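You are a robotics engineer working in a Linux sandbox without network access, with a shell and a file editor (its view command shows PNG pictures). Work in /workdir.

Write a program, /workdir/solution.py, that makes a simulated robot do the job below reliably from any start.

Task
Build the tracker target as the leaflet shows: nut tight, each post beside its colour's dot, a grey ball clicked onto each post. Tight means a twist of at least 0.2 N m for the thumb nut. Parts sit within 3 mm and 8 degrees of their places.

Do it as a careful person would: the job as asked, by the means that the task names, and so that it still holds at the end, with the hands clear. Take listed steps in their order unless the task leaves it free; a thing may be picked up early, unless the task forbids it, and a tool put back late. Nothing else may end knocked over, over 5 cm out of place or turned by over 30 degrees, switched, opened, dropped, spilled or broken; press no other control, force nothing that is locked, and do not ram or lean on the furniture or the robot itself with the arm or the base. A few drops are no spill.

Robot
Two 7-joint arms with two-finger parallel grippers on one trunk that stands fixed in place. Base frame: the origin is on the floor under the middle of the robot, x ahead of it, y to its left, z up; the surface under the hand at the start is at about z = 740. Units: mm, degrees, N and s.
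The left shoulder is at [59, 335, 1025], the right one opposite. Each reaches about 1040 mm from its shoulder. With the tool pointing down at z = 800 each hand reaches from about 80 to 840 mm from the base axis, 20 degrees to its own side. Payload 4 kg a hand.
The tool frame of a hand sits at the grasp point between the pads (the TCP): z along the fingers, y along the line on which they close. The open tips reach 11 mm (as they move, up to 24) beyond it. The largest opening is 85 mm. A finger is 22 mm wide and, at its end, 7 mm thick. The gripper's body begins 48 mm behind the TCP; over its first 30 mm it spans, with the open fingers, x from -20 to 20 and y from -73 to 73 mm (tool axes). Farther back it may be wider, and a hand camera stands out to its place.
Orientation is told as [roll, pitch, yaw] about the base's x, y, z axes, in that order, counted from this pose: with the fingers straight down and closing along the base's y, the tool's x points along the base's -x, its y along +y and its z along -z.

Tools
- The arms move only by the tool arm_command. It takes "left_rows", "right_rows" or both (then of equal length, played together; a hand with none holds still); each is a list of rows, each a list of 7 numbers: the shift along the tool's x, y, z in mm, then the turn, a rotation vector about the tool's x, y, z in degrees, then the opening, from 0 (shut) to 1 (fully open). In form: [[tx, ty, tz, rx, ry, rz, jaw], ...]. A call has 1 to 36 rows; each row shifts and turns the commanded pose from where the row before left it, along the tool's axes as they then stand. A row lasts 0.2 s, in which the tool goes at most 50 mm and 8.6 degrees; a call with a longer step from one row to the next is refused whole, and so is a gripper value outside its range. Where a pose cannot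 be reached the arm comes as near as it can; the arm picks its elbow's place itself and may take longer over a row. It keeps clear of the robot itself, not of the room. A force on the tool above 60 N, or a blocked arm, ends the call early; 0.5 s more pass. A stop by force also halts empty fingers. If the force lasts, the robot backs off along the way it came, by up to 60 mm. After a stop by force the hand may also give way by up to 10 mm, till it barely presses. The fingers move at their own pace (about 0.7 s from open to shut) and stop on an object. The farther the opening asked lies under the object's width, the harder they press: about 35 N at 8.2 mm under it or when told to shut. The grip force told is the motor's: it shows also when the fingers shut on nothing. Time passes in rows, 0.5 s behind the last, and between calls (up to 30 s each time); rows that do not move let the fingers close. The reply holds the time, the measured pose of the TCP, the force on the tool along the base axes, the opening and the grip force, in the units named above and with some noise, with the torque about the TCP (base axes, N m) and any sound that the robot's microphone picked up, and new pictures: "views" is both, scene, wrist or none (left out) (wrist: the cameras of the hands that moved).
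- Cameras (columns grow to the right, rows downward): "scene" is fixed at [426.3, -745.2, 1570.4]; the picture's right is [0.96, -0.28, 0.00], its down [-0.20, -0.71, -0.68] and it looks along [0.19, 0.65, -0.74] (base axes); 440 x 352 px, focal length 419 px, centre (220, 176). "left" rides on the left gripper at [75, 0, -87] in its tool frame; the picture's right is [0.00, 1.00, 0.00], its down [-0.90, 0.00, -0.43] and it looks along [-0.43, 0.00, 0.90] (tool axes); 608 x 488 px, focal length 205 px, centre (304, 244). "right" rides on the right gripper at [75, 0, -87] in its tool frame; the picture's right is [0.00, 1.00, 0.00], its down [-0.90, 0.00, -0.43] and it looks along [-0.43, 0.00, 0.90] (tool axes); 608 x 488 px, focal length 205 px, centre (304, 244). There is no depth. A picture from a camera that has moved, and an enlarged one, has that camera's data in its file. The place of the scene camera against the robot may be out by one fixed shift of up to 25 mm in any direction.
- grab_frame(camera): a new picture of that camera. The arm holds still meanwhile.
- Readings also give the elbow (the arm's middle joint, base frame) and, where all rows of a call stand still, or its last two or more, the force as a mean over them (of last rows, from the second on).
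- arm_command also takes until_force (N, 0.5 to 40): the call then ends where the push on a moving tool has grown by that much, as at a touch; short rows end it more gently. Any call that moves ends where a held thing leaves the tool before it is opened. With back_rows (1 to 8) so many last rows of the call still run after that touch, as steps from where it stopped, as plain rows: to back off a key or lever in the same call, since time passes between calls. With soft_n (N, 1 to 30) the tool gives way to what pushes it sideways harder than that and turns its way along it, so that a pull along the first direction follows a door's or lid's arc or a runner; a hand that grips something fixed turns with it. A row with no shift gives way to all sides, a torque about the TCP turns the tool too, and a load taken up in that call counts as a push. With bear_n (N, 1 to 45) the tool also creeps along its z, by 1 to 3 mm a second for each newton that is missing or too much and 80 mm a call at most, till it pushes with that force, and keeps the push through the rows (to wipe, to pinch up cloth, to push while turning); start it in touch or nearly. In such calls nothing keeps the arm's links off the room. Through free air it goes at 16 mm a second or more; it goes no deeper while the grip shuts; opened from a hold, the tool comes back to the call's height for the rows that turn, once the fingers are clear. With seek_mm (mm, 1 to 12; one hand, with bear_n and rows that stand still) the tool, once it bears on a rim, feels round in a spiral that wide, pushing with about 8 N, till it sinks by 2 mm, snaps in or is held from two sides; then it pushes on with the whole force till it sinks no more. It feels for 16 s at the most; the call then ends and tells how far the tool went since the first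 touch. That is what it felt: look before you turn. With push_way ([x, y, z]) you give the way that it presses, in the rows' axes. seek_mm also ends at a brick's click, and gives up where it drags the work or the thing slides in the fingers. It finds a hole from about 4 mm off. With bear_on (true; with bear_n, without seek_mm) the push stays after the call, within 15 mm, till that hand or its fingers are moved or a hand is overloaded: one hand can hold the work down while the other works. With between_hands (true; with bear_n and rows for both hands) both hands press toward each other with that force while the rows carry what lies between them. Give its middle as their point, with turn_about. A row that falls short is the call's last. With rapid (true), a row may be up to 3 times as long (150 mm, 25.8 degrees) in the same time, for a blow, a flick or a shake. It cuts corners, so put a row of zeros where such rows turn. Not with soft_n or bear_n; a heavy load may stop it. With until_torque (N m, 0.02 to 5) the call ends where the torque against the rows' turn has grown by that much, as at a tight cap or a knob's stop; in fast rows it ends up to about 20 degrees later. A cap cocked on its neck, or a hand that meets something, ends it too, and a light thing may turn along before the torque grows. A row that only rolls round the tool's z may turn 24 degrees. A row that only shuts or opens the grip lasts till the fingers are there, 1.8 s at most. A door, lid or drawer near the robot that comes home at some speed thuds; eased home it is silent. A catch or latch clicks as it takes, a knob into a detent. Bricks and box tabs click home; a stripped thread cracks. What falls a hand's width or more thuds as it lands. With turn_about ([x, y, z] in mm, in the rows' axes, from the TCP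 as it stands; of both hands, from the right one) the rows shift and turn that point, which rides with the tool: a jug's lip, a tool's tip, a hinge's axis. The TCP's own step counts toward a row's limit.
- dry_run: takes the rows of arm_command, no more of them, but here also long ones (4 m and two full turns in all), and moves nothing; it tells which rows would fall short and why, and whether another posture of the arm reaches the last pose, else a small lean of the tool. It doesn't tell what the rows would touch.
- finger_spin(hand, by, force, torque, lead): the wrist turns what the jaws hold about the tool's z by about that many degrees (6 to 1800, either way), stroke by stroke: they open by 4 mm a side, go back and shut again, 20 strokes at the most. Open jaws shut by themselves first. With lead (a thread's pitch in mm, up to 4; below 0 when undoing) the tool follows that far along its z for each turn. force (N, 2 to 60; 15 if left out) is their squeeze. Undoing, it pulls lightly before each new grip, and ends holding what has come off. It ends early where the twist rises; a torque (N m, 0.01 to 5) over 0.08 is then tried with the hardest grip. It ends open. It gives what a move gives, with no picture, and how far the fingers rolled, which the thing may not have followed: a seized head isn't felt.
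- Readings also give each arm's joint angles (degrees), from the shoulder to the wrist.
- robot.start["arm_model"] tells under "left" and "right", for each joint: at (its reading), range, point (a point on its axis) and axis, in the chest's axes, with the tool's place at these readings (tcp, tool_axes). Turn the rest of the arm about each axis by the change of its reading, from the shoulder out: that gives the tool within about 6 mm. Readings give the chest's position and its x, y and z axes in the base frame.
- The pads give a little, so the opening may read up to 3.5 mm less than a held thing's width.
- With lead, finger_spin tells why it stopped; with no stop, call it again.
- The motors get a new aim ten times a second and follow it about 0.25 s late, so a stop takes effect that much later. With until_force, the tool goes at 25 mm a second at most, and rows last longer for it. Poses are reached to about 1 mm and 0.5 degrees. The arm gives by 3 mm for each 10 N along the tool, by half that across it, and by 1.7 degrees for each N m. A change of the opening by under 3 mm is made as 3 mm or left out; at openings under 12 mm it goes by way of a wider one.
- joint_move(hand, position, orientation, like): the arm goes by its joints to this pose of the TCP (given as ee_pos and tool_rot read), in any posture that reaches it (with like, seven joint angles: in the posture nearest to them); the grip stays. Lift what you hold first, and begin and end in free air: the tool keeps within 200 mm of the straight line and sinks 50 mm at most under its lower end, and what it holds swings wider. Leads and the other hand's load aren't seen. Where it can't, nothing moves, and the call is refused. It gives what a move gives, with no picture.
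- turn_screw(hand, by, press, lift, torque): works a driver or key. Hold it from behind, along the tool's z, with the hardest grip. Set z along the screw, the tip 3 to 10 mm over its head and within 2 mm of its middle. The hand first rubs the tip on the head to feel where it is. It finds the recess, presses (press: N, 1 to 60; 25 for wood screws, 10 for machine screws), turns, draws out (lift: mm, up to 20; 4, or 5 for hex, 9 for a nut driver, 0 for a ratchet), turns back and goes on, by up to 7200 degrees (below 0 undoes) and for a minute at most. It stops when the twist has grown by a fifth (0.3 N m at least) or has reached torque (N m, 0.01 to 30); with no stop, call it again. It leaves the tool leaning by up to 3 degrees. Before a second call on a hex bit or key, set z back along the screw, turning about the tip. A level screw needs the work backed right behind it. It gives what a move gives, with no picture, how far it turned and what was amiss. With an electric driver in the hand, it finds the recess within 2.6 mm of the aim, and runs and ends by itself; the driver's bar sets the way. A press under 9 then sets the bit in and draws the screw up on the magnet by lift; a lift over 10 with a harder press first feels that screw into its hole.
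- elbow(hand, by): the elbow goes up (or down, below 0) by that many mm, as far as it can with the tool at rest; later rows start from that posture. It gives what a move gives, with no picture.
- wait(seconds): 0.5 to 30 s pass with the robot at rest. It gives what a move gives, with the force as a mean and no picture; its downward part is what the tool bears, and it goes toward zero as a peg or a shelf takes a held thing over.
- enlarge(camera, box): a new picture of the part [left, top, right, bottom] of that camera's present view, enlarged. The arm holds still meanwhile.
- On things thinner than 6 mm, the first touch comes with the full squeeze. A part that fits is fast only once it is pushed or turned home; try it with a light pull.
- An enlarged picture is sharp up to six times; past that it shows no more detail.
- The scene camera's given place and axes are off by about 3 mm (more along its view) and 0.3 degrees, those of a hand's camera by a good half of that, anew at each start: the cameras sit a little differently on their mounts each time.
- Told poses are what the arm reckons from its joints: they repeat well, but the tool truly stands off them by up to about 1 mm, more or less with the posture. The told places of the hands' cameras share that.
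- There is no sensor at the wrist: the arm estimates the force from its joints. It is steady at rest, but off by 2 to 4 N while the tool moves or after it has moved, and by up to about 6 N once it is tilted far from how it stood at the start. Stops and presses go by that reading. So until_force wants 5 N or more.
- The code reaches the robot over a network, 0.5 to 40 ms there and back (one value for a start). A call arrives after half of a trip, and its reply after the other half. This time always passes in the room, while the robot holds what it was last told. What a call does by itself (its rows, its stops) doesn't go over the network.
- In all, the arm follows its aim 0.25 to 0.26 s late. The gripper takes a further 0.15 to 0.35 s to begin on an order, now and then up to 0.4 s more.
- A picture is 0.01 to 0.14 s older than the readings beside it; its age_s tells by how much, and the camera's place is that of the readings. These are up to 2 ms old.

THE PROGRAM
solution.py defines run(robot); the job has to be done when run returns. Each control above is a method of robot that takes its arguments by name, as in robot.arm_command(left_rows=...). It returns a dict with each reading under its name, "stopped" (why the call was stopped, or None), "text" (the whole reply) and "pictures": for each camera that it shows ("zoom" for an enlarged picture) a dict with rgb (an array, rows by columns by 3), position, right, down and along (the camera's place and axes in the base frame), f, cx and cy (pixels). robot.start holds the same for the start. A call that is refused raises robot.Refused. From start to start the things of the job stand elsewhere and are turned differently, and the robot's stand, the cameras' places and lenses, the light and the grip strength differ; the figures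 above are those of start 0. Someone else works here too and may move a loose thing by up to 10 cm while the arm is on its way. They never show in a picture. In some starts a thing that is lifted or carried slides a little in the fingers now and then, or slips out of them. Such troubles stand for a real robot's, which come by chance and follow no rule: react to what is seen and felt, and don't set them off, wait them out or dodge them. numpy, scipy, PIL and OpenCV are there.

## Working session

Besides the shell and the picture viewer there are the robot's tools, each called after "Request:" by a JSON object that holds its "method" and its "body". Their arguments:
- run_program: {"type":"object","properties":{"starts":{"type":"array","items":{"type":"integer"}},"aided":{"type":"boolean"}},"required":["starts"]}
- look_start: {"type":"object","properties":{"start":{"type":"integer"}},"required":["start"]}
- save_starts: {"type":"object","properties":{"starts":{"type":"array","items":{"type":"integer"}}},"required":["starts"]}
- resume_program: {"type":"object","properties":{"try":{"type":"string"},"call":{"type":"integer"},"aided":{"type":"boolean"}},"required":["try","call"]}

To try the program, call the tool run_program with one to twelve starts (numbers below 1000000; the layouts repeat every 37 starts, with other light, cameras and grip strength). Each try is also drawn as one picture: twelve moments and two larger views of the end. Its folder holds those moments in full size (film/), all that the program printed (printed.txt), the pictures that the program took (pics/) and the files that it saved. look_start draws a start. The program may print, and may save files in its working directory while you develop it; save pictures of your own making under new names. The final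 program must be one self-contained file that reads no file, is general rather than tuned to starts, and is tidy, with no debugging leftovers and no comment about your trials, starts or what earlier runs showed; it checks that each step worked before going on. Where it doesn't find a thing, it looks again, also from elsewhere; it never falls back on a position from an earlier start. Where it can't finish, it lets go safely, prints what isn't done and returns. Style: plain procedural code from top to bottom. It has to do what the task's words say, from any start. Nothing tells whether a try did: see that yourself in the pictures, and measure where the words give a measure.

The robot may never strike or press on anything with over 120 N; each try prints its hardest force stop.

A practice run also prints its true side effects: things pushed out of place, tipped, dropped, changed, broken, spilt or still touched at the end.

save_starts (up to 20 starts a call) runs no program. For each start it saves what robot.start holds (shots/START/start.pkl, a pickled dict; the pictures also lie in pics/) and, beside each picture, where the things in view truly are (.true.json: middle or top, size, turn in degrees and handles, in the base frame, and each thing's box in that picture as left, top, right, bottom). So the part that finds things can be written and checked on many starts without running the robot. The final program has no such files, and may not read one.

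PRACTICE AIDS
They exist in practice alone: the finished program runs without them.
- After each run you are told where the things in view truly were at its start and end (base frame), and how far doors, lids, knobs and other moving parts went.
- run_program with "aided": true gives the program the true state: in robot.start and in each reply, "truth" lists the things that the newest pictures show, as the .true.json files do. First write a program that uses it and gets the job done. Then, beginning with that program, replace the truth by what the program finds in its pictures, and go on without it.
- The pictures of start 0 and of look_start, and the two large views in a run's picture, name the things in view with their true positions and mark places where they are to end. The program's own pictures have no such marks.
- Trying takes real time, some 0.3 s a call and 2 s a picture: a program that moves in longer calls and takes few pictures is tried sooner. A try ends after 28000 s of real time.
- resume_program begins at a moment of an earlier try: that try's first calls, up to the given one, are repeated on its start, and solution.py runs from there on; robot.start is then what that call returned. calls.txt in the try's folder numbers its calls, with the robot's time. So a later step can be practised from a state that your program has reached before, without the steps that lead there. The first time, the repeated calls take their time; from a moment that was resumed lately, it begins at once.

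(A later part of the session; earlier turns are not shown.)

```bash
cd /workdir && cat src/d_cam.py src/e_fit.py
```

```text
# ---------------------------------------------------------------- cameras

LENS = np.array([75.0, 0.0, -87.5])         # the hand camera's nominal place and axes in the tool frame
LENS_AXES = np.array([[0.0, 1.0, 0.0], [-0.9026, 0.0, -0.4305], [-0.4305, 0.0, 0.9026]]).T
TABLE_TINT = np.array([0.77, 1.0, 0.82])


def project(view, points):
    seen = (np.asarray(points) - view.eye) @ view.axes
    return seen[..., :2] / np.maximum(seen[..., 2:], 1.0) * view.focal + view.centre


def on_level(view, pixel, z):
    ray = view.axes @ [*((pixel - view.centre) / view.focal), 1.0]
    return view.eye + ray * (z - view.eye[2]) / min(ray[2], -1e-3)


def scale_at(view, point):
    """Pixels to a millimetre."""
    return view.focal / max((point - view.eye) @ view.axes[:, 2], 1.0)


def colour_maps(rgb):
    """For each colour a picture that is about 1 on things of that colour and about 0 around them."""
    r, g, b = cv2.split(rgb + 0.04)
    total = r + g + b
    greenness = (g - (r + b) / 2) / total
    neutral = np.clip(1 - greenness / 0.075, 0, 1) * np.clip(1.5 - abs(r - b) / total / 0.12, 0, 1)
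    return {"red": (r - 1.5 * g + 0.5 * b) / total / 0.55, "blue": (b - np.maximum(r, g)) / total / 0.22,
            "green": (greenness - 0.05) / 0.24 - 3 * np.maximum(r - b, 0) / total,
            "brass": (np.minimum(r, g) - b) / total / 0.28, "orange": (r - b) / total / 0.55,
            "grey": neutral * np.clip(total - 1.1, 0, 1), "light": np.minimum(r, b) - 0.65, "dark": -np.log(g),
            "any": cv2.merge([np.log(total), 10 * greenness, 3 * (r - b) / total]),
            "table": (greenness > 0.028) & (greenness < 0.14) & (abs(r - b) < 0.12 * total) & (total > 1)}


def make_view(hand, picture):
    """A picture with its colours evened out by the table's, and the camera's calibrated place."""
    arm = cell.arms[hand]
    rgb = cv2.GaussianBlur(np.asarray(picture["rgb"], np.float32), (0, 0), 0.8)
    pixels = rgb[::4, ::4].reshape(-1, 3) + 1
    greenness = pixels[:, 1] / np.sqrt(pixels[:, 0] * pixels[:, 2])
    table = pixels[(greenness > 1.15) & (greenness < 1.6) & (pixels[:, 1] > 35)]
    if len(table) > 0.1 * len(pixels) or arm.gains is None:
        arm.gains = TABLE_TINT / np.median(table if len(table) else pixels, axis=0)
    tool, opening = tool_pose(hand), cell.reading[hand + "_width"]
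    view = SimpleNamespace(
        rgb=rgb * arm.gains.astype(np.float32), eye=np.asarray(picture["position"]) + tool[1] @ arm.lens,
        axes=np.column_stack([picture["right"], picture["down"], picture["along"]]), focal=picture["f"],
        centre=np.array([picture["cx"], picture["cy"]]) - 0.5, hand=hand, tool=tool, opening=opening,
        hidden=np.zeros(rgb.shape[:2], np.uint8))
    view.maps = colour_maps(view.rgb)
    for box in gripper_boxes(opening)[:-3]:
        paint(view.hidden, view, placed(block(*box), tool), 1.5)
    if arm.load:
        blank_out(view, arm.load.kind.shapes, compose(tool, arm.hold))
    return view


def paint(mask, view, points, margin):
    """Marks in the mask what a convex piece covers, with a margin."""
    hull = np.rint(cv2.convexHull(np.clip(project(view, points), -9000, 9000).astype(np.float32))).astype(np.int32)
    cv2.fillConvexPoly(mask, hull, 1)
    cv2.polylines(mask, [hull], True, 1, int(np.clip(2 * margin * scale_at(view, np.mean(points, axis=0)), 1, 40)))


def blank_out(view, shapes, pose):
    for shape in shapes:
        paint(view.hidden, view, placed(shape.points, pose), 1.2)


def is_shown(view, pixels, border=4):
    last = np.array(view.hidden.shape[::-1]) - 1
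    column, row = np.moveaxis(np.clip(pixels, 0, last).astype(int), -1, 0)
    return ((pixels >= border) & (pixels <= last - border)).all(-1) & (view.hidden[row, column] == 0)


def in_tool(view):
    """The same view told in the tool's frame, with the hand and its load no longer blanked out."""
    eye, axes = compose(inverse(view.tool), (view.eye, view.axes))
    return SimpleNamespace(**{**vars(view), "eye": eye, "axes": axes, "hidden": np.zeros_like(view.hidden)})


def snap(hand, box):
    return make_view(hand, order("enlarge", camera=hand, box=[int(edge) for edge in box])["pictures"]["zoom"])


def snap_around(hand, points, margin):
    """An enlarged picture that holds the points with a margin around them."""
    whole = cell.robot.start["pictures"][hand]
    size = np.array(whole["rgb"].shape[1::-1])
    place, axes = tool_pose(hand)
    view = SimpleNamespace(eye=place + axes @ LENS, axes=axes @ LENS_AXES, focal=whole["f"], centre=size / 2)
    pixels = project(view, points)
    need = np.ptp(pixels, axis=0) + 2 * margin * scale_at(view, np.mean(points, axis=0))
    half = size * np.clip(max(need / size), 1 / 6, 1) / 2
    middle = np.clip((pixels.min(0) + pixels.max(0)) / 2, half, size - half)
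    return snap(hand, [*(middle - half), *(middle + half)])


# ---------------------------------------------------------------- fitting shapes to pictures

def freedom(shifts=(), turns=()):
    """The ways in which a fit may move a thing, each as large as the error to be expected."""
    return np.array([[*shift, 0, 0, 0] for shift in shifts] + [[0, 0, 0, *spin] for spin in turns], float)


def on_floor(spread, spin=0):
    return freedom(spread * np.eye(3)[:2], [spin * UP] if spin else [])


def outline(view, points):
    """The corners of a convex piece's outline, in space and in the picture, and its sides' outward normals."""
    pixels = project(view, points).astype(np.float32)
    corners = cv2.convexHull(pixels, returnPoints=False)[:, 0]
    sides = np.roll(pixels[corners], -1, 0) - pixels[corners]
    lengths = np.hypot(*sides.T) + 1e-6
    return points[corners], pixels[corners], sides[:, ::-1] * [1, -1] / lengths[:, None], lengths


def find_edges(view, shapes, pose, span):
    """Points on the shapes' outlines, their normals, how far along these an edge lies, and how clear it is."""
    scale = scale_at(view, pose[0])
    outlines = [outline(view, placed(shape.points, pose)) for shape in shapes]
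    offsets = np.arange(-int(span * scale) - 4, int(span * scale) + 5)
    found = [(np.zeros((0, 3)), np.zeros((0, 2)), np.zeros(0), np.zeros(0))]
    for shape, (corners, _, normals, lengths) in zip(shapes, outlines):
        too_small = shape.colour == "any" and lengths.sum() < 60
        if not shape.colour or too_small or (shape.flat and (view.eye - corners[0]) @ pose[1][:, 2] < 0):
            continue
        count, ends = int(np.clip(lengths.sum() / 4, 10, 70)), np.cumsum(lengths)
        steps = (np.arange(count) + 0.5) * ends[-1] / count
        side = np.searchsorted(ends, steps)
        share = ((ends[side] - steps) / lengths[side])[:, None]
        points = share * corners[side] + (1 - share) * np.roll(corners, -1, 0)[side]
        pixels, normals = project(view, points), normals[side]
        keep = is_shown(view, pixels)
        for other, (_, polygon, outward, _) in zip(shapes, outlines):
            if other is not shape and not other.flat and not shape.flat:
                keep &= (pixels @ outward.T - (polygon * outward).sum(1)).max(1) > 1.5
        if keep.any():
            across = (pixels[keep, None] + offsets[:, None] * normals[keep, None]).astype(np.float32)
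            profiles = cv2.remap(view.maps[shape.colour], across, None, cv2.INTER_LINEAR, None, cv2.BORDER_REPLICATE)
            found.append((points[keep], normals[keep], *steepest_fall(profiles, offsets, max(1.0, scale / 6))))
    return [np.concatenate(column) for column in zip(*found)]


def steepest_fall(profiles, offsets, blur):
    fall = -gaussian_filter1d(profiles, blur, axis=1, order=1, mode="nearest") * blur
    if fall.ndim == 3:
        fall = np.linalg.norm(fall, axis=2)
    best = (fall * np.exp(-(offsets / offsets[-1]) ** 2))[:, 1:-1].argmax(1) + 1
    before, peak, after = (fall[np.arange(len(fall)), best + step] for step in (-1, 0, 1))
    between = np.clip((before - after) / np.minimum(2 * (before - 2 * peak + after), -1e-6), -1, 1)
    return offsets[best] + between, np.clip((peak - 0.03) / 0.08, 0, 1)


def fit(views, shapes, pose, moves, span, pivot=None):
    """Moves the shapes from `pose` onto their edges, looked for `span` to both sides.

    Gives the pose, the share of the visible outline that lies on an edge, and the number of points that do.
    """
    start, amounts = pose, np.zeros(len(moves))
    pivot = pose[0] if pivot is None else pivot
    for reach in (span, span / 2, span / 4, span / 6):
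        found = []
        for view in views:
            points, normals, gaps, clear = find_edges(view, shapes, pose, reach)
            flow = moves[:, None, :3] + np.cross(np.radians(moves[:, None, 3:]), points - pivot)
            slopes = 100 * ((project(view, points + flow / 100) - project(view, points)) * normals).sum(2).T
            found.append((slopes, gaps, clear, np.full(len(gaps), scale_at(view, pose[0]))))
        slopes, gaps, clear, scale = (np.concatenate(column) for column in zip(*found))
        step = np.zeros(len(moves))
        for width in (reach, reach / 2, reach / 3, reach / 3):
            miss = (gaps - slopes @ step) / np.maximum(width * scale, 1.5)
            weighted = slopes.T * clear / (1 + miss ** 2) ** 2 / 3
            step = np.linalg.solve(weighted @ slopes + np.eye(len(moves)), weighted @ gaps - amounts)
        amounts += step
        shift, spin = np.split(amounts @ moves, 2)
        pose = pivot + shift + turn(spin) @ (start[0] - pivot), turn(spin) @ start[1]
    hits = clear @ np.exp(-((gaps - slopes @ step) / np.maximum(0.5 * scale, 2.6)) ** 4)
    return SimpleNamespace(pose=pose, share=hits / (len(gaps) + 3), hits=hits)


def calibrate(hand, views):
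    """Finds how the camera sits on its mount from where it sees the open pads."""
    views = [in_tool(view) for view in views]
    result = fit(views, pad_shapes(views[0].opening), (np.zeros(3), np.eye(3)), freedom(4 * np.eye(3)), 6)
    if result.share > 0.3:
        cell.arms[hand].lens = cell.arms[hand].lens - result.pose[0]
    return result
```

```bash
cd /workdir && cat src/f_find.py src/g_plan.py
```

```text
# ---------------------------------------------------------------- the table and what is on it

MAP_CORNER, MAP_SIZE = np.array([200, -800]), np.array([1000, 1600])     # height maps, 1 mm to a cell


def map_cells(points):
    index = np.clip(np.rint(np.asarray(points)[..., :2] - MAP_CORNER).astype(int), 0, MAP_SIZE - 1)
    return index[..., 0], index[..., 1]


def height_map(pieces):
    """How high above the table these convex pieces reach."""
    heights = np.zeros(MAP_SIZE, np.uint8)
    for points in sorted(pieces, key=lambda points: points[:, 2].max()):
        hull = cv2.convexHull(np.column_stack(map_cells(points)[::-1]).astype(np.int32))
        cv2.fillConvexPoly(heights, hull, int(np.clip(round(points[:, 2].max() - TABLE), 0, 255)))
    return heights


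def disc(radius):
    return cv2.getStructuringElement(cv2.MORPH_ELLIPSE, (2 * radius + 1, 2 * radius + 1))


def pieces_of(shapes, pose):
    return [placed(shape.points, pose) for shape in shapes if not shape.flat]


def middle_of(kind, pose):
    return placed([0, 0, kind.middle], pose)


def blobs(view, colour, least, most):
    """The outlines, in pixels, of the patches of a colour whose area in mm2 lies between the two."""
    mask = cv2.morphologyEx((view.maps[colour] > 0.5).astype(np.uint8), cv2.MORPH_CLOSE, disc(1))
    for contour in cv2.findContours(mask * (1 - view.hidden), cv2.RETR_LIST, cv2.CHAIN_APPROX_NONE)[0]:
        if len(contour) > 7 and cv2.contourArea(contour, oriented=True) < 0:
            hull = cv2.convexHull(contour)[:, 0].astype(float)
            if least < area(np.array([on_level(view, pixel, TABLE + 12)[:2] for pixel in hull])) < most:
                yield hull


def area(polygon):
    return cv2.contourArea(polygon.astype(np.float32))


def centre_of(polygon):
    moments = cv2.moments(polygon.astype(np.float32))
    return np.array([moments["m10"], moments["m01"]]) / moments["m00"]


def showing(views, point):
    return [view for view in views if is_shown(view, project(view, point), -15 * scale_at(view, point))]


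def best_fit(views, shapes, poses, moves, span):
    results = [fit(seen_by, shapes, pose, moves, span) for pose in poses if (seen_by := showing(views, pose[0]))]
    return max(results, key=lambda result: result.share, default=SimpleNamespace(share=0))


def find_base(views):
    arrows = [on_level(view, centre_of(hull), TABLE + BASE_TOP) for view in views for hull in blobs(view, "orange", 200, 400)]
    guesses = [(arrow - turn(yaw * UP) @ ARROW.mean(0), turn(yaw * UP)) for arrow in arrows for yaw in range(0, 360, 20)]
    result = best_fit(views, BASE, guesses, on_floor(5, 10), 8)
    return result.pose if result.share > 0.5 else None


def bare_table(views, points):
    """Which points lie in front of bare table in some picture, so that nothing can be there."""
    bare = np.zeros(len(points), bool)
    for view in views:
        pixels = project(view, points)
        shown = is_shown(view, pixels, 1)
        bare[shown] |= view.maps["table"][pixels[shown, 1].astype(int), pixels[shown, 0].astype(int)]
    return bare


def map_scenery(views):
    """Maps what is too large to be a part: rack, tray and base, and other things as high as they might be."""
    coarse = 4
    grid = np.stack(np.mgrid[:MAP_SIZE[0]:coarse, :MAP_SIZE[1]:coarse], -1) + MAP_CORNER + coarse / 2
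    grid = np.insert(grid, 2, TABLE + 6, 2)
    bare = bare_table(views, grid.reshape(-1, 3)).reshape(grid.shape[:2]).astype(np.uint8)
    bare = cv2.morphologyEx(bare, cv2.MORPH_OPEN, disc(1))
    top = max(cv2.findContours(bare, cv2.RETR_EXTERNAL, cv2.CHAIN_APPROX_SIMPLE)[0], key=cv2.contourArea)
    table = cv2.fillConvexPoly(np.zeros_like(bare), cv2.convexHull(top), 1)
    count, labels = cv2.connectedComponents(cv2.morphologyEx(table * (1 - bare), cv2.MORPH_OPEN, disc(6)))
    floors, other = [placed(lathe((60, 0), (60, BASE_TOP)), cell.base)], np.zeros_like(bare)
    for label in range(1, count):
        points = grid[labels == label]
        plate = fit_plate(views, points)
        if plate is not None:
            floors.append(plate)
        elif length(points.mean(0) - cell.base[0]) > 40:
            other |= cv2.dilate((labels == label).astype(np.uint8), disc(2))
    standing = other > 0
    for z in range(10, 260, 10):
        other[standing] = z
        standing[standing] = ~bare_table(views, grid[standing] + z * UP)
    fine = np.ones((coarse, coarse), np.uint8)
    cell.table = np.kron(table * (other == 0), fine)
    cell.floor = np.maximum(height_map(floors), np.kron(cv2.morphologyEx(other, cv2.MORPH_CLOSE, disc(4)), fine))


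def fit_plate(views, points):
    """The corners of the rack or the tray, if one of them covers these points."""
    centre, sides, angle = cv2.minAreaRect(points[:, :2].astype(np.float32))
    if abs(np.sort(sides) - PLATE).max() > 30:
        return None
    pose = np.array([*centre, TABLE]), turn((angle + 90 * (sides[0] > sides[1])) * UP)
    shades = [view.rgb[row, column].sum() for view in views for pixels in [project(view, points)]
              for column, row in pixels[is_shown(view, pixels)].astype(int)]
    top = RACK_TOP if np.median(shades) > 2.6 else TRAY_TOP
    corners = block(*np.outer(PLATE, [-0.5, 0.5]), (0, top))
    return placed(corners, fit(views, [solid(corners, "any")], pose, on_floor(8, 5), 12).pose)


def floor_under(view, pixel, above, sunk=0):
    """Where a pixel's ray passes `above` the foot of a thing that stands there, `sunk` into the rack if on that."""
    for floor in (BASE_TOP, RACK_TOP, TRAY_TOP, 0):
        point = on_level(view, pixel, TABLE + floor + above - sunk * (floor == RACK_TOP))
        if cell.floor[map_cells(point)] == floor and cell.table[map_cells(point)]:
            yield point


def stances(kind, view, hull):
    """The poses in which a round part could stand or lie to make this patch in the picture."""
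    pixel = centre_of(hull)
    seen_at = kind.height if kind.family == "spacer" else kind.middle
    sunk = RACK_TOP - RACK_HOLES if kind.family == "post" else 0
    for point in floor_under(view, pixel, seen_at, sunk):
        yield point - seen_at * UP, np.eye(3)
    flat = np.array([on_level(view, corner, TABLE + kind.width / 2)[:2] for corner in hull], np.float32)
    _, sides, angle = cv2.minAreaRect(flat)
    lengthwise = angle + 90 * (sides[1] > sides[0])
    for point in floor_under(view, pixel, kind.width / 2):
        for direction in np.arange(0, 360, 180 if kind.family == "post" else 45) + lengthwise:
            axes = turn(direction * UP) @ turn([0, kind.lean, 0])
            yield point - kind.middle * axes[:, 2], axes


def is_upright(pose):
    return pose[1][2, 2] > 0.95


def fit_part(views, kind, pose, span):
    turns = kind.family == "frame" or not is_upright(pose)
    result = fit(views, kind.shapes, pose, on_floor(span, 4 * span * turns), span, middle_of(kind, pose))
    return SimpleNamespace(kind=kind, **vars(result))


def find_round(views, kinds):
    """Sightings of parts of these kinds, which are all of one colour."""
    sightings = []
    least, most = min(kind.width for kind in kinds) ** 2 / 3, max(kind.width * kind.height for kind in kinds) * 2.5
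    for view in views:
        for hull in blobs(view, kinds[0].colour, least, most):
            if any(seen.share > 0.6 and cv2.pointPolygonTest(hull.astype(np.float32), project(
                    view, middle_of(seen.kind, seen.pose)).tolist(), False) > 0 for seen in sightings):
                continue
            results = []
            for kind in kinds:
                face = next(shape.points for shape in kind.shapes if shape.colour == kind.colour)
                for pose in stances(kind, view, hull):
                    if area(hull) > 0.5 * area(outline(view, placed(face, pose))[1]):
                        results.append(fit_part(showing(views, middle_of(kind, pose)) or [view], kind, pose, 5))
            sightings += sorted(results, key=merit)[-1:]
    return sightings


def merit(sighting):
    return sighting.share + 0.05 * is_upright(sighting.pose)


def find_frames(views, kinds):
    """Sightings of the star and the bar, by their red and green dots."""
    dots = {colour: [point for view in views for hull in blobs(view, colour, 15, 110)
                     for point in floor_under(view, centre_of(hull), DOT_HEIGHT)] for colour in ("red", "green")}
    sightings = []
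    for kind in kinds:
        between = kind.dots["green"] - kind.dots["red"]
        for red in dots["red"]:
            for green in dots["green"]:
                axes = turn((bearing(green - red) - bearing(between)) * UP)
                pose = red - axes @ kind.dots["red"], axes
                if length(placed(kind.dots["green"], pose) - green) < 7 and not any(
                        seen.share > 0.6 and length(seen.pose[0] - pose[0]) < 8 for seen in sightings):
                    sightings.append(fit_part(views, kind, pose, 4))
    return sightings


def sight_parts(views, kinds):
    """All parts of these kinds that the pictures show, the clearest first."""
    sightings = []
    for colour in dict.fromkeys(kind.colour for kind in kinds):
        alike = list({kind.name: kind for kind in kinds if kind.colour == colour}.values())
        sightings += (find_frames if alike[0].family == "frame" else find_round)(views, alike)
    distinct = []
    for seen in sorted(sightings, key=merit, reverse=True):
        taken = height_map([piece for other in distinct for piece in pieces_of(other.kind.shapes, other.pose)])
        if seen.share > 0.3 and not taken[map_cells(middle_of(seen.kind, seen.pose))]:
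            distinct.append(seen)
    return distinct


# ---------------------------------------------------------------- planning

PLAY = 6.0          # the gap between each open pad and the part
HOVER = 55.0        # how far above a grip the hand stops to look


def obstacles(without=None):
    pieces = pieces_of(BASE, cell.base)
    for part in cell.parts:
        if part is not without and part.pose is not None:
            pieces += pieces_of(part.kind.shapes, part.pose)
    return np.maximum(cell.floor, height_map(pieces))


def room_without(part):
    """The obstacles' heights, widened by three margins, each with what it costs to come that near."""
    heights = obstacles(part)
    return [(cv2.dilate(heights, disc(margin)), cost) for margin, cost in ((2, np.inf), (5, 1.5), (10, 0.4))]


@cache
def hand_points(width):
    """Points all over the hand, opened for a part of that width."""
    opening = min(width + 2 * PLAY, FULL_OPENING)
    tip = finger_tip(opening)
    points = [shape.points[::3] for shape in pad_shapes(opening) if shape.colour]
    for xs, ys, zs in gripper_boxes(opening):
        if zs[1] > -25:
            points.append(block(xs, ys, (zs[0], min(zs[1], tip - 5)), 5))
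        else:
            points.append(block(*[np.add(sorted(sides), (-3, 3)) for sides in (xs, ys, zs)], 10))
    return np.vstack(points) + (finger_tip(width) - tip) * UP


def pose_cost(hand, tool, width, room, rise):
    """What it costs to hold a part at this pose of the tool, coming straight down from `rise` above."""
    cost = max(strain(hand, tool), strain(hand, raised(tool, rise)))
    if cost < np.inf:
        points = placed(hand_points(width), tool)
        where = map_cells(points)
        cost += next((price for heights, price in room if (points[:, 2] < TABLE + 1 + heights[where]).any()), 0)
    return cost


def gripping(kind, pose, heading, tilt):
    """The tool's pose for taking a part that stands or lies at `pose`."""
    axes = tool_axes(heading, tilt)
    above_corner = (kind.bite if is_upright(pose) else min(kind.bite, kind.width / 2 - 1.5)) - 5
    sine = abs(np.sin(np.radians(tilt)))
    inward = np.clip(above_corner / (sine + 0.3), 0, 6)
    behind_tips = 5 + (above_corner - inward * sine) / np.cos(np.radians(tilt))
    in_pads = [(inward - 6) * (1 if tilt >= 0 else -1), 0, finger_tip(kind.width) - behind_tips]
    return placed([0, 0, kind.grip], pose) - axes @ in_pads, axes


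def spun(pose, angle):
    return pose[0], pose[1] @ turn(angle * UP)


def best_move(kind, start, goal, room, rise, plumb=False):
    """The cheapest way to take a part from `start` to `goal` in one grip; with `plumb` the tool must point down."""
    best = SimpleNamespace(cost=np.inf)
    headings = range(-180, 180, 15) if is_upright(start) else bearing(start[1][:, 1]) + np.array([90, -90])
    for hand in SIDE:
        for tilt in range(-60, 61, 5) if not is_upright(start) else [0] if plumb else range(-10, 51, 5):
            takes = [(pose_cost(hand, tool, kind.width, room, HOVER), heading, tool)
                     for heading in headings for tool in [gripping(kind, start, heading, tilt)]]
            if kind.family != "frame" and is_upright(start):
                takes = [min(takes, key=lambda take: take[0])]
            for take_cost, heading, tool in takes:
                grip = compose(inverse(start), tool)
                lean = heading_and_tilt(grip[1])[1]
                cost = take_cost + ((lean - 18) / 30) ** 2 + (tilt / 60) ** 4
                if cost < best.cost and not (plumb and abs(lean) > 1):
                    for spin in [0] if kind.family == "frame" else range(0, 360, 15):
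                        seat = spun(goal, spin)
                        total = cost + pose_cost(hand, compose(seat, grip), kind.width, room, rise)
                        if total < best.cost:
                            best = SimpleNamespace(cost=total, hand=hand, heading=heading, tilt=tilt, seat=seat)
    return best


def free_spots(part):
    """A few roomy places on the table within easy reach."""
    blocked = (obstacles(part) > 0) | (cell.table == 0)
    roomy = cv2.distanceTransform((~blocked).astype(np.uint8), cv2.DIST_L2, 5)
    need = 25 + max(length(point[:2]) for shape in part.kind.shapes for point in shape.points[::5])
    spots = []
    for near in ((480, 0), (560, 170), (560, -170), (480, 300), (480, -300)):
        grid = np.stack(np.mgrid[-90:91:10, -90:91:10, :1], -1).reshape(-1, 3) + [*near, TABLE]
        space = roomy[map_cells(grid)]
        choice = np.argmax(np.minimum(space, need + 25) - 0.1 * np.hypot(*(grid[:, :2] - near).T))
        if space[choice] > need:
            spots.append(grid[choice].astype(float))
    return spots


def plan_move(part, step):
    """The next move for a part: to its seat, or to a free spot first if no single grip serves well."""
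    kind, room = part.kind, room_without(part)
    seat, rise, plumb = seat_of(step), step.depth + 20, kind is NUT
    best = best_move(kind, part.pose, seat, room, rise, plumb)
    best.final = True
    if best.cost > 4:
        for spot in free_spots(part):
            for yaw in range(0, 360, 30) if kind.family == "frame" else [0]:
                between = spot, turn(yaw * UP)
                first = best_move(kind, part.pose, between, room, HOVER)
                first.cost += 2
                if first.cost < best.cost:
                    first.cost += best_move(kind, between, seat, room, rise, plumb).cost
                    first.final = False
                    best = min(best, first, key=lambda move: move.cost)
    if best.cost == np.inf:
        raise Trouble(f"neither hand can get at the {kind.name}")
    return best


def travel(hand, goal):
    """Swings the hand and its load to a pose, no higher than it takes to clear what lies between."""
    arm = cell.arms[hand]
    ends = []
    for pose in (arm.aim, goal):
        wrist, direction = pose[0] - arm.hand * pose[1][:, 2] - arm.shoulder, arm_bearing(hand, pose)
        heading, tilt = heading_and_tilt(pose[1])
        ends.append([length(wrist[:2]), wrist[2], direction, wrap(heading - direction), tilt])
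    count = int(3 + length(goal[0] - arm.aim[0]) / 18 + abs(np.diff(ends, axis=0)[0, 2:]).max() / 6)
    path = []
    for radius, z, direction, roll, tilt in np.linspace(*ends, count):
        axes = tool_axes(direction + roll, tilt)
        path.append((arm.shoulder + radius * along(direction) + z * UP + arm.hand * axes[:, 2], axes))
    path[0], path[-1] = arm.aim, goal
    points = np.vstack([hand_points(FULL_OPENING if arm.opening > 60 else 20)]
                       + (pieces_of(arm.load.kind.shapes, arm.hold) if arm.load else []))
    heights = np.maximum(cv2.dilate(obstacles(), disc(18)), 42) + TABLE + 16
    needed = np.array([pose[0][2] + max(0, (heights[map_cells(moved)] - moved[:, 2]).max())
                       for pose in path for moved in [placed(points, pose)]])
    apart = np.maximum(abs(np.subtract.outer(np.arange(count), np.arange(count))) - 1, 0)
    levels = (needed - 12 * apart).max(1)
    path = [raised(pose, level - pose[0][2]) for pose, level in zip(path, levels)]
    stopped = play(hand, path + [goal])["stopped"]
    check_load(hand)
    if stopped:
        raise Trouble(f"the {hand} arm was stopped on its way ({stopped})")
    if not is_at(hand, goal):
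        swing_to(hand, raised(goal, max(0, tool_pose(hand)[0][2] - goal[0][2])))
        play(hand, [goal])
        check_load(hand)
    if not is_at(hand, goal):
        raise Trouble(f"the {hand} arm fell short of its pose")


def check_load(hand):
    arm = cell.arms[hand]
    if arm.load and cell.reading[hand + "_width"] < arm.load.kind.width - 6:
        name, arm.load = arm.load.kind.name, None
        raise Trouble(f"the {name} is no longer between the fingers")


def park(hand):
    rest = np.array([380.0, SIDE[hand] * 450, 980]), tool_axes(0, 0)
    if not is_at(hand, rest):
        if cell.floor is None:
            play(hand, [rest], 40)
        else:
            travel(hand, rest)
```

```bash
cd /workdir && cat src/h_look.py src/i_work.py; cat tmp/mk.sh tmp/cfg.py tmp/devlog.py tmp/lg.sh tmp/off.py
```

```text
# ---------------------------------------------------------------- looking

WIDE_BOX, FINGER_BOX = (144, 40, 464, 297), (194, 220, 414, 396)
CLEAR_SIGHT = 0.52


def scan_table(shift):
    """Pictures of the whole table from a grid of places, moved by `shift`; each hand takes its own side."""
    views = []
    for hand, side in SIDE.items():
        park(other_hand(hand))
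        arm, fingers = cell.arms[hand], []
        arm.opening = FULL_OPENING
        rows = [(430, 0), (530, 16), (610, 32)]
        for column, y in enumerate((480, 240, 0)[:3 if side < 0 else 2]):
            for x, tilt in rows[::-1] if column % 2 else rows:
                pose = np.array([x, side * y, 975.0]) + shift, tool_axes(0, tilt)
                if cell.floor is None:
                    play(hand, [pose], 40)
                else:
                    travel(hand, pose)
                views.append(snap(hand, WIDE_BOX))
                if not arm.lens.any() and tilt == 16:
                    fingers.append(snap(hand, FINGER_BOX))
        if fingers:
            calibrate(hand, fingers)
            for view in views:
                view.eye = view.eye + view.tool[1] @ arm.lens * (view.hand == hand)
    return views


def other_hand(hand):
    return "left" if hand == "right" else "right"


def blank_out_built(view):
    blank_out(view, BASE[1:], cell.base)
    for part in cell.parts:
        if part.built:
            blank_out(view, part.kind.shapes, part.pose)


def survey():
    """Finds the base, the scenery and all loose parts anew."""
    cell.surveys += 1
    views = scan_table(np.array([(0, 0, 0), (25, 70, 15), (-15, -70, 30)][(cell.surveys - 1) % 3]))
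    if cell.floor is None:
        cell.base = find_base(views)
        if cell.base is None:
            raise Trouble("the base is not to be seen")
        map_scenery(views)
    for view in views:
        blank_out_built(view)
    loose = [part for part in cell.parts if not part.built]
    sightings = [seen for seen in sight_parts(views, [part.kind for part in loose]) if seen.share > CLEAR_SIGHT]
    for part in loose:
        seen = next((seen for seen in sightings if seen.kind is part.kind), None)
        sightings = [other for other in sightings if other is not seen]
        part.pose = seen and seen.pose
    log('survey', [(p.kind.name, p.pose and np.round(p.pose[0]).tolist(), p.pose and is_upright(p.pose)) for p in loose])
    cell.stale = False


def distance(part, seen):
    return length(middle_of(part.kind, part.pose) - middle_of(seen.kind, seen.pose)) if part.pose else np.inf


def look_around(hand):
    """Looks round the hand, and notes the new place of any loose part that has been moved."""
    view = snap(hand, (64, 30, 544, 415))
    blank_out_built(view)
    loose = [part for part in cell.parts if not part.built]
    sightings = [seen for seen in sight_parts([view], [part.kind for part in loose]) if seen.share > CLEAR_SIGHT]
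    unseen = [part for part in loose if all(distance(part, seen) > 15 for seen in sightings)]
    for seen in sightings:
        candidates = [part for part in unseen if part.kind is seen.kind and distance(part, seen) < 130]
        if candidates and seen.share > 0.65 and all(distance(part, seen) > 15 for part in loose):
            part = min(candidates, key=lambda part: distance(part, seen))
            log('MOVED', part.kind.name, part.pose[0], seen.pose[0], seen.share)
            part.pose = seen.pose
            unseen = [other for other in unseen if other is not part]


def look_closely(hand, part):
    """Measures a loose part's pose from the hand above it."""
    view = snap_around(hand, np.vstack(pieces_of(part.kind.shapes, part.pose)), 22)
    blank_out_built(view)
    sightings = [fit_part([view], part.kind, part.pose, 4)]
    if part.kind.family != "frame":
        sightings += [seen for seen in sight_parts([view], [part.kind]) if distance(part, seen) < 20]
    seen = max(sightings, key=merit)
    log('close', view.id, part.kind.name, seen.pose[0], seen.pose[0] - part.pose[0], is_upright(seen.pose), [round(s.share, 2) for s in sightings])
    DBG(view, part.kind.shapes, seen.pose)
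    if seen.share < 0.45:
        part.pose = None
        raise Trouble(f"the {part.kind.name} is not where it was seen")
    part.pose = fit_part([view], part.kind, seen.pose, 1.5).pose


def look_at_load(hand):
    """Measures how the part sits between the pads."""
    arm = cell.arms[hand]
    kind = arm.load.kind
    view = in_tool(snap_around(hand, np.vstack(pieces_of(kind.shapes, compose(tool_pose(hand), arm.hold))), 10))
    axis = arm.hold[1][:, 2]
    moves = freedom(np.diag([2, 0.7, 1.5]), [[0, 6, 0]] + [2 * axis] * (kind.family == "frame"))
    result = fit([view], kind.shapes, arm.hold, moves, 4, placed([0, 0, kind.grip], arm.hold))
    log('load', view.id, kind.name, result.share, 'grip shift', placed([0, 0, kind.grip], result.pose) - placed([0, 0, kind.grip], arm.hold), 'foot', result.pose[0] - arm.hold[0], turn_of(result.pose[1] @ arm.hold[1].T))
    DBG(view, kind.shapes, result.pose)
    if result.share > 0.3:
        arm.hold = result.pose
    return result.share


# ---------------------------------------------------------------- the work

def list_steps():
    """The leaflet's steps in order. Each names a kind of part, what it goes onto, its seat there and how deep."""
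    def step(name, kind, onto, seat, depth):
        return SimpleNamespace(name=name, kind=kind, onto=onto, seat=np.array(seat, float), depth=depth, part=None)

    stack, z = {}, BASE_TOP
    for kind in (SHORT_SPACER, STAR, LONG_SPACER, BAR):
        stack[kind.name] = step(f"{kind.name} on the stem", kind, None, z * UP, STEM_TOP - z)
        z += kind.height
    nut = step("thumb nut tight", NUT, stack[BAR.name], BAR.height * UP, STEM_TOP - z)
    posts = [step(f"{colour} post on the {frame.name}", POSTS[colour], stack[frame.name], socket - 10 * UP, 10)
             for frame in (STAR, BAR) for colour, socket in frame.seats]
    balls = [step(f"ball on the {post.name}", BALL, post, (post.kind.height - 6) * UP, 6) for post in posts]
    return [*stack.values(), nut, *posts, *balls]


def seat_of(step):
    return compose(step.onto.part.pose if step.onto else cell.base, (step.seat, np.eye(3)))


def pick_up(part, move):
    hand, kind = move.hand, part.kind
    arm = cell.arms[hand]
    planned = part.pose
    park(other_hand(hand))
    arm.opening = kind.width + 2 * PLAY
    travel(hand, raised(gripping(kind, planned, move.heading, move.tilt), HOVER))
    look_around(hand)
    if part.pose is planned:
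        look_closely(hand, part)
    if length(part.pose[0] - planned[0]) > 8 or length(turn_of(part.pose[1] @ planned[1].T)) > 12:
        return False
    heading = move.heading + turn_of(part.pose[1] @ planned[1].T)[2]
    tool = gripping(kind, part.pose, heading, move.tilt)
    if pose_cost(hand, tool, kind.width, room_without(part), HOVER) == np.inf:
        return False
    play(hand, [raised(tool, 35)], rest=0)
    if play(hand, [tool], 8, until_force=10)["stopped"]:
        play(hand, [raised(tool, HOVER)])
        raise Trouble(f"the fingers met something on their way to the {kind.name}")
    width = set_opening(hand, 0)
    if not -5 < width - kind.width < 2:
        set_opening(hand, kind.width + 2 * PLAY)
        play(hand, [raised(tool, HOVER)])
        raise Trouble(f"the fingers closed to {width} mm instead of on the {kind.name}")
    arm.load, arm.hold, part.pose = part, compose(inverse(tool_pose(hand)), part.pose), None
    arm.hold[0][1] -= placed([0, 0, kind.grip], arm.hold)[1]
    play(hand, [raised(tool, 14)], 4, rest=0)
    play(hand, [raised(tool, HOVER)], 12)
    check_load(hand)
    look_at_load(hand)
    return True


def holding_at(hand, pose):
    """The tool's pose that puts its load at `pose`."""
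    return compose(pose, inverse(cell.arms[hand].hold))


def load_pose(hand):
    return compose(tool_pose(hand), cell.arms[hand].hold)


def let_go(hand):
    arm = cell.arms[hand]
    part, arm.load = arm.load, None
    set_opening(hand, part.kind.width + 2 * PLAY)
    play(hand, [raised(arm.aim, 25)], 8, rest=0)


def set_down(hand, pose):
    arm = cell.arms[hand]
    travel(hand, holding_at(hand, raised(pose, 20)))
    look_at_load(hand)
    play(hand, [holding_at(hand, raised(pose, 5))], rest=0)
    play(hand, [holding_at(hand, raised(pose, -2))], 1.5, until_force=6)
    arm.load.pose = pose
    let_go(hand)


def look_at_seat(hand, step):
    """Measures the seat from where the hand is now."""
    seat = seat_of(step)
    if step.onto is None:
        shapes, pose, moves, shown = BASE, cell.base, on_floor(1.5, 0.3), placed(BASE[0].points, cell.base)
    else:
        shapes, pose = step.onto.kind.shapes, step.onto.part.pose
        moves, shown = on_floor(1.5, 1.5 * (step.kind is NUT)), np.vstack(pieces_of(shapes, pose))
        if step.kind.family == "post":
            first = 1 + 3 * int(np.argmin([length(socket - step.seat) for _, socket in step.onto.kind.seats]))
            shapes = shapes[first:first + 3] + [mark(ring(3.2, 14.3, step.seat), "dark")]
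            shown = placed(shapes[0].points, pose)
    view = snap_around(hand, shown, 12)
    for part in cell.parts:
        if part.built and (step.onto is None or part.pose[0][2] > pose[0][2] + 1):
            blank_out(view, part.kind.shapes, part.pose)
    result = fit([view], shapes, pose, moves, 3, seat[0])
    log('seat', view.id, step.name, result.share, result.hits, result.pose[0] - pose[0])
    DBG(view, shapes, result.pose)
    return compose(result.pose, (step.seat, np.eye(3)))


def gap_to(hand, seat):
    return load_pose(hand)[0] - seat[0]


def put_on(hand, step, planned):
    arm = cell.arms[hand]
    part = arm.load
    spin = turn_of(seat_of(step)[1].T @ planned[1])[2]
    tool = holding_at(hand, raised(planned, step.depth + 14))
    back = -22 * along(heading_and_tilt(tool[1])[0]) * (step.onto is not None)
    travel(hand, (tool[0] + back, tool[1]))
    look_at_load(hand)
    seat = spun(look_at_seat(hand, step), spin)
    play(hand, [holding_at(hand, raised(seat, step.depth + 14))], 8, rest=0)
    play(hand, [holding_at(hand, raised(seat, step.depth + 3))], 4)
    log('over', gap_to(hand, seat))
    snap_around(hand, placed(ring(15, step.depth), seat), 10)
    play(hand, [holding_at(hand, raised(seat, -1.5))], 2 if step.depth < 15 else 5, until_force=8)
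    log('down', gap_to(hand, seat))
    if part.kind is NUT:
        for _ in range(4):
            reply = order("finger_spin", hand=hand, by=1500, force=15, torque=0.3, lead=1.0)
            log('spin', gap_to(hand, seat), reply["text"][-300:] if 0 else '')
            if reply["stopped"]:
                break
        arm.aim, arm.opening = tool_pose(hand), cell.reading[hand + "_width"]
    elif part.kind.family in ("post", "ball") or gap_to(hand, seat)[2] > 1.5:
        down = (tool_pose(hand)[1].T @ -UP).tolist()
        play(hand, [], rest=10, bear_n=22, push_way=down)
        log('pushed', gap_to(hand, seat))
        if gap_to(hand, seat)[2] > 1.5:
            play(hand, [], rest=5, bear_n=22, push_way=down, seek_mm=4)
            log('sought', gap_to(hand, seat))
    snap_around(hand, placed(ring(15, 0), seat), 20)
    part.pose, part.built, step.part = spun(seat, -spin), True, part
    let_go(hand)


def do_step(step):
    for _ in range(8):
        try:
            if cell.stale:
                survey()
            found = [part for part in cell.parts if part.kind is step.kind and not part.built and part.pose]
            if not found:
                raise Trouble(f"no {step.kind.name} is to be seen")
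            part = max(found, key=lambda part: is_upright(part.pose))
            move = plan_move(part, step)
            log('PLAN', step.name, part.pose[0], move.hand, move.cost, move.heading, move.tilt, move.final, move.seat[0], bearing(move.seat[1][:, 0]))
            if not pick_up(part, move):
                continue
            if not move.final:
                set_down(move.hand, move.seat)
                continue
            put_on(move.hand, step, move.seat)
            return True
        except Trouble as trouble:
            log('TROUBLE', trouble)
            print(f"{step.name}: {trouble}")
            cell.stale = True
            if any(arm.load for arm in cell.arms.values()):
                return False
    return False


def run(robot):
    cell.robot, cell.reading = robot, robot.start
    cell.arms = {hand: measure_arm(hand) for hand in SIDE}
    cell.parts = [SimpleNamespace(kind=kind, pose=None, built=False) for kind in STOCK]
    cell.floor, cell.surveys, cell.stale = None, 0, True
    for hand, side in SIDE.items():
        swing_to(hand, (np.array([380.0, side * 450, 980]), tool_axes(0, 0)))
    for step in list_steps()[:LIMIT]:
        if not do_step(step):
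            print("Not done:", step.name)
            break
    for hand in SIDE:
        park(hand)
#!/bin/bash
# usage: mk.sh runfile  -> dev build with logging
cd /workdir; cat src/[a-y]_*.py tmp/devlog.py "$@" > solution.py; python -m py_compile solution.py && wc -l solution.py
LIMIT=17

import pickle, time
LOG = open('log.txt', 'w')
def log(*a): print(*[np.round(v,2).tolist() if isinstance(v,(np.ndarray,float,np.floating)) else v for v in a], file=LOG, flush=True)
VIEWS = []
_order = order
NCALL = [0]
def order(name, **a):
    NCALL[0] += 1
    r = _order(name, **a)
    if name != 'enlarge':
        h = a.get('hand') or ('left' if 'left_rows' in a else 'right')
        c = cell.reading
        hd, tl = heading_and_tilt(tool_pose(h)[1])
        extra = {k: v for k, v in a.items() if 'rows' not in k and k not in ('hand', 'like', 'position', 'orientation')}
        note = [l for l in r['text'].split('\n') if not l.startswith(('time', 'left_', 'right_', 'chest', 'left joints allow', 'right joints allow'))]
        if r['stopped']: note = ['STOP:' + str(r['stopped'])] + [l for l in note if str(r['stopped']) not in l]
        if 'push_way' in extra: extra['push_way'] = 1
        log(' ', NCALL[0], name[:5], h[0], c['time'], c[h+'_ee_pos'], round(float(wrap(hd)),1), round(float(tl),1), 'F', c[h+'_force'], 'w', c[h+'_width'], c[h+'_grasp_force'], [int(j) for j in c[h+'_joint angles']], extra or '', note or '')
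    return r
_make_view = make_view
def make_view(hand, picture):
    v = _make_view(hand, picture)
    v.id = NCALL[0]
    VIEWS.append(dict(id=NCALL[0], hand=hand, pic={k: x for k, x in picture.items() if k != 'rgb'}, reading={k: x for k, x in cell.reading.items() if k not in ('pictures', 'text', 'arm_model')}, lens=cell.arms[hand].lens.copy()))
    pickle.dump(VIEWS, open('views.pkl', 'wb'))
    return v

FITS = []
def DBG(view, shapes, pose):
    FITS.append(dict(id=view.id, shapes=shapes, pose=pose, eye=view.eye, axes=view.axes, hidden=np.packbits(view.hidden)))
    pickle.dump(FITS, open('fits.pkl', 'wb'))
#!/bin/bash
# compact log: notes and stops only
awk '/^ +[0-9]+ /{ if ($0 ~ /STOP|reach|sound|Sound|click|thud|heard|\[.[a-z]/) print; next} {print}' /workdir/runs/$1/log.txt | sed -e 's/\[-\?[0-9]*, -\?[0-9]*, -\?[0-9]*, -\?[0-9]*, -\?[0-9]*, -\?[0-9]*, -\?[0-9]*\]//' -e 's/np.float64//g' -e 's/stopped in row \([0-9]*\) ([a-z]* hand): the force on the tool changed by as much as was asked; the commanded pose now lies on the row.s line, as far along as the tool got/touch/' | cut -c1-${2:-260}
import sys,glob,pickle,os; sys.path.insert(0,'/workdir/tmp')
from PIL import Image
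from mont import mont
from truth import truth
for f in sorted(glob.glob('/workdir/src/[a-y]_*.py')): exec(compile(open(f).read(),f,'exec'),globals())
def log(*a): print(*[np.round(v,2).tolist() if isinstance(v,(np.ndarray,float,np.floating)) else v for v in a])
def load_views(run,ids=None,lens=None):
    V=pickle.load(open(f'/workdir/runs/{run}/views.pkl','rb'))
    F=sorted(glob.glob(f'/workdir/runs/{run}/pics/*_zoom.png'))
    cell.arms={h:SimpleNamespace(lens=np.zeros(3),gains=None,load=None,opening=85.) for h in SIDE}
    out=[]
    for d,f in zip(V,F):
        if ids is not None and d['id'] not in ids: continue
        cell.reading=d['reading']; cell.arms[d['hand']].lens=d['lens'] if lens is None else lens[d['hand']]
        raw=np.array(Image.open(f).convert('RGB'))
        v=make_view(d['hand'],dict(d['pic'],rgb=raw)); v.id=d['id']; v.hand=d['hand']; v.raw=raw; v.file=f
        out.append(v)
    return out
def shown(v,gamma=.7): return (255*np.clip(v.rgb/2.6,0,1)**gamma).astype(np.uint8).copy()
def draw(im,v,pts,col=(255,0,255)):
    u=cv2.convexHull(np.clip(project(v,pts),-5000,5000).astype(np.float32)); cv2.polylines(im,[(u*16).astype(np.int32)],True,col,1,cv2.LINE_AA,4)
NAMES={'four-armed star':'star','two-armed bar':'bar','long post':'green post','medium post':'blue post','short post':'red post','marker ball':'ball'}
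KINDS={k.name:k for k in STOCK}
def load_old(run):
    dd=pickle.load(open(f'/workdir/runs/{run}/data.pkl','rb'))
    cell.arms={h:SimpleNamespace(lens=np.zeros(3),gains=None,load=None,opening=85.) for h in SIDE}
    def mk(d):
        h=d['hand']; p=d['pic']; A=np.column_stack([p['right'],p['down'],p['along']])@LENS_AXES.T
        cell.reading={h+'_ee_pos':np.array(p['position'])-A@LENS,h+'_tool_rot':Rotation.from_matrix(A@READ_ZERO).as_euler('xyz',degrees=True),h+'_width':d['width']}
        v=make_view(h,p); v.hand=h; v.tag=d['tag']; return v
    for h in SIDE:
        r=calibrate(h,[mk(d) for d in dd['D'] if d['tag']=='fingers' and d['hand']==h]); log(run,h,cell.arms[h].lens,r.share)
    return [mk(d) for d in dd['D']],dd['T']
def overlay(v,shapes,pose,span=1,crop=None,up=1):
    im=shown(v,.6)
    if up>1: im=cv2.resize(im,None,fx=up,fy=up,interpolation=cv2.INTER_CUBIC)
    P,N,G,C=find_edges(v,shapes,pose,span); G=np.where(C>.2,G,np.nan); U=project(v,P); f=lambda u:tuple(int(x) for x in ((u+.5)*up-.5)*16)
    for u,n,g in zip(U,N,G):
        cv2.circle(im,f(u),14,(255,0,255),-1,cv2.LINE_AA,4)
        if np.isfinite(g): cv2.circle(im,f(u+g*n),14,(255,255,0),-1,cv2.LINE_AA,4)
    im=Image.fromarray(im)
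    if crop:
        a=np.vstack([project(v,placed(s.points,pose)) for s in shapes]); c=(a.min(0)+a.max(0))/2*up; r=np.ptp(a,axis=0).max()*up*.6
        im=im.crop([int(x) for x in (*(c-r),*(c+r))]).resize((crop,crop),Image.LANCZOS)
    return im
def residuals(views,shapes,pose,span=1):
    out=[]
    for s in shapes:
        if not s.colour: continue
        sh=[SimpleNamespace(**{**vars(o),'colour':o.colour if o is s else None}) for o in shapes]
        g=np.concatenate([np.where(e[3]>.2,e[2],np.nan)/scale_at(v,pose[0]) for v in views for e in [find_edges(v,sh,pose,span)]])
        out.append(f'{s.colour}:{np.nanmedian(g):.2f}({np.isfinite(g).sum()}/{len(g)})' if np.isfinite(g).any() else s.colour+':-')
    return ' '.join(out)
from scipy.optimize import least_squares
def parfit(items,make,x0,spans=(4,2,1,.7)):
    """items: list of (view,pose); each gets its own xy+yaw. make(x)->shapes"""
    x0=np.array(x0,float); n=len(x0); x=x0.copy(); poses=[p for v,p in items]
    for span in spans:
        sh=make(x); obs=[]
        for k,(v,_) in enumerate(items):
            poses[k]=fit([v],sh,poses[k],on_floor(3,3),span).pose
            for i,s in enumerate(sh):
                if not s.colour: continue
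                one=[SimpleNamespace(**{**vars(o),'colour':o.colour if o is s else None}) for o in sh]
                P,N,G,C=find_edges(v,one,poses[k],span); ok=C>.2
                if ok.any(): obs.append((k,i,N[ok],(project(v,P[ok])*N[ok]).sum(1)+G[ok]))
        def res(y):
            sh=make(y[:n]); q=y[n:].reshape(-1,3)
            ps=[(p[0]+[a[0],a[1],0],turn(a[2]*UP)@p[1]) for p,a in zip(poses,q)]
            return np.concatenate([((project(items[k][0],placed(sh[i].points,ps[k]))@N.T).max(0)-t)/1.0 for k,i,N,t in obs]+[(y[:n]-x0)*.05,y[n:]*.05])
        s=least_squares(res,np.r_[x,np.zeros(3*len(items))],loss='cauchy',f_scale=1.0,max_nfev=12); x=s.x[:n]
    return x,poses,np.median(abs(s.fun))
def survey_views(run):
    V=load_views(run); lens={}
    for h in SIDE:
        cell.arms[h].lens=np.zeros(3); calibrate(h,[v for v in V if v.focal>500 and v.hand==h]); lens[h]=cell.arms[h].lens
    return load_views(run,lens=lens)
def show_fits(run,ids=None,out='/workdir/tmp/a.png',cols=4,scale=.65,raw=False):
    V={v.id:v for v in load_views(run,ids=ids)}; ims=[]; lab=[]
    F={f['id']:f for f in pickle.load(open(f'/workdir/runs/{run}/fits.pkl','rb'))}
    for i,v in V.items():
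        if i in F and not raw:
            f=F[i]; v.eye,v.axes=f['eye'],f['axes']; v.hidden=np.unpackbits(f['hidden']).reshape(v.hidden.shape)
            im=overlay(v,f['shapes'],f['pose'],.8)
        else: im=Image.fromarray(shown(v,.6))
        ims.append(im); lab.append(i)
    mont(ims,out,cols,scale,lab)
```

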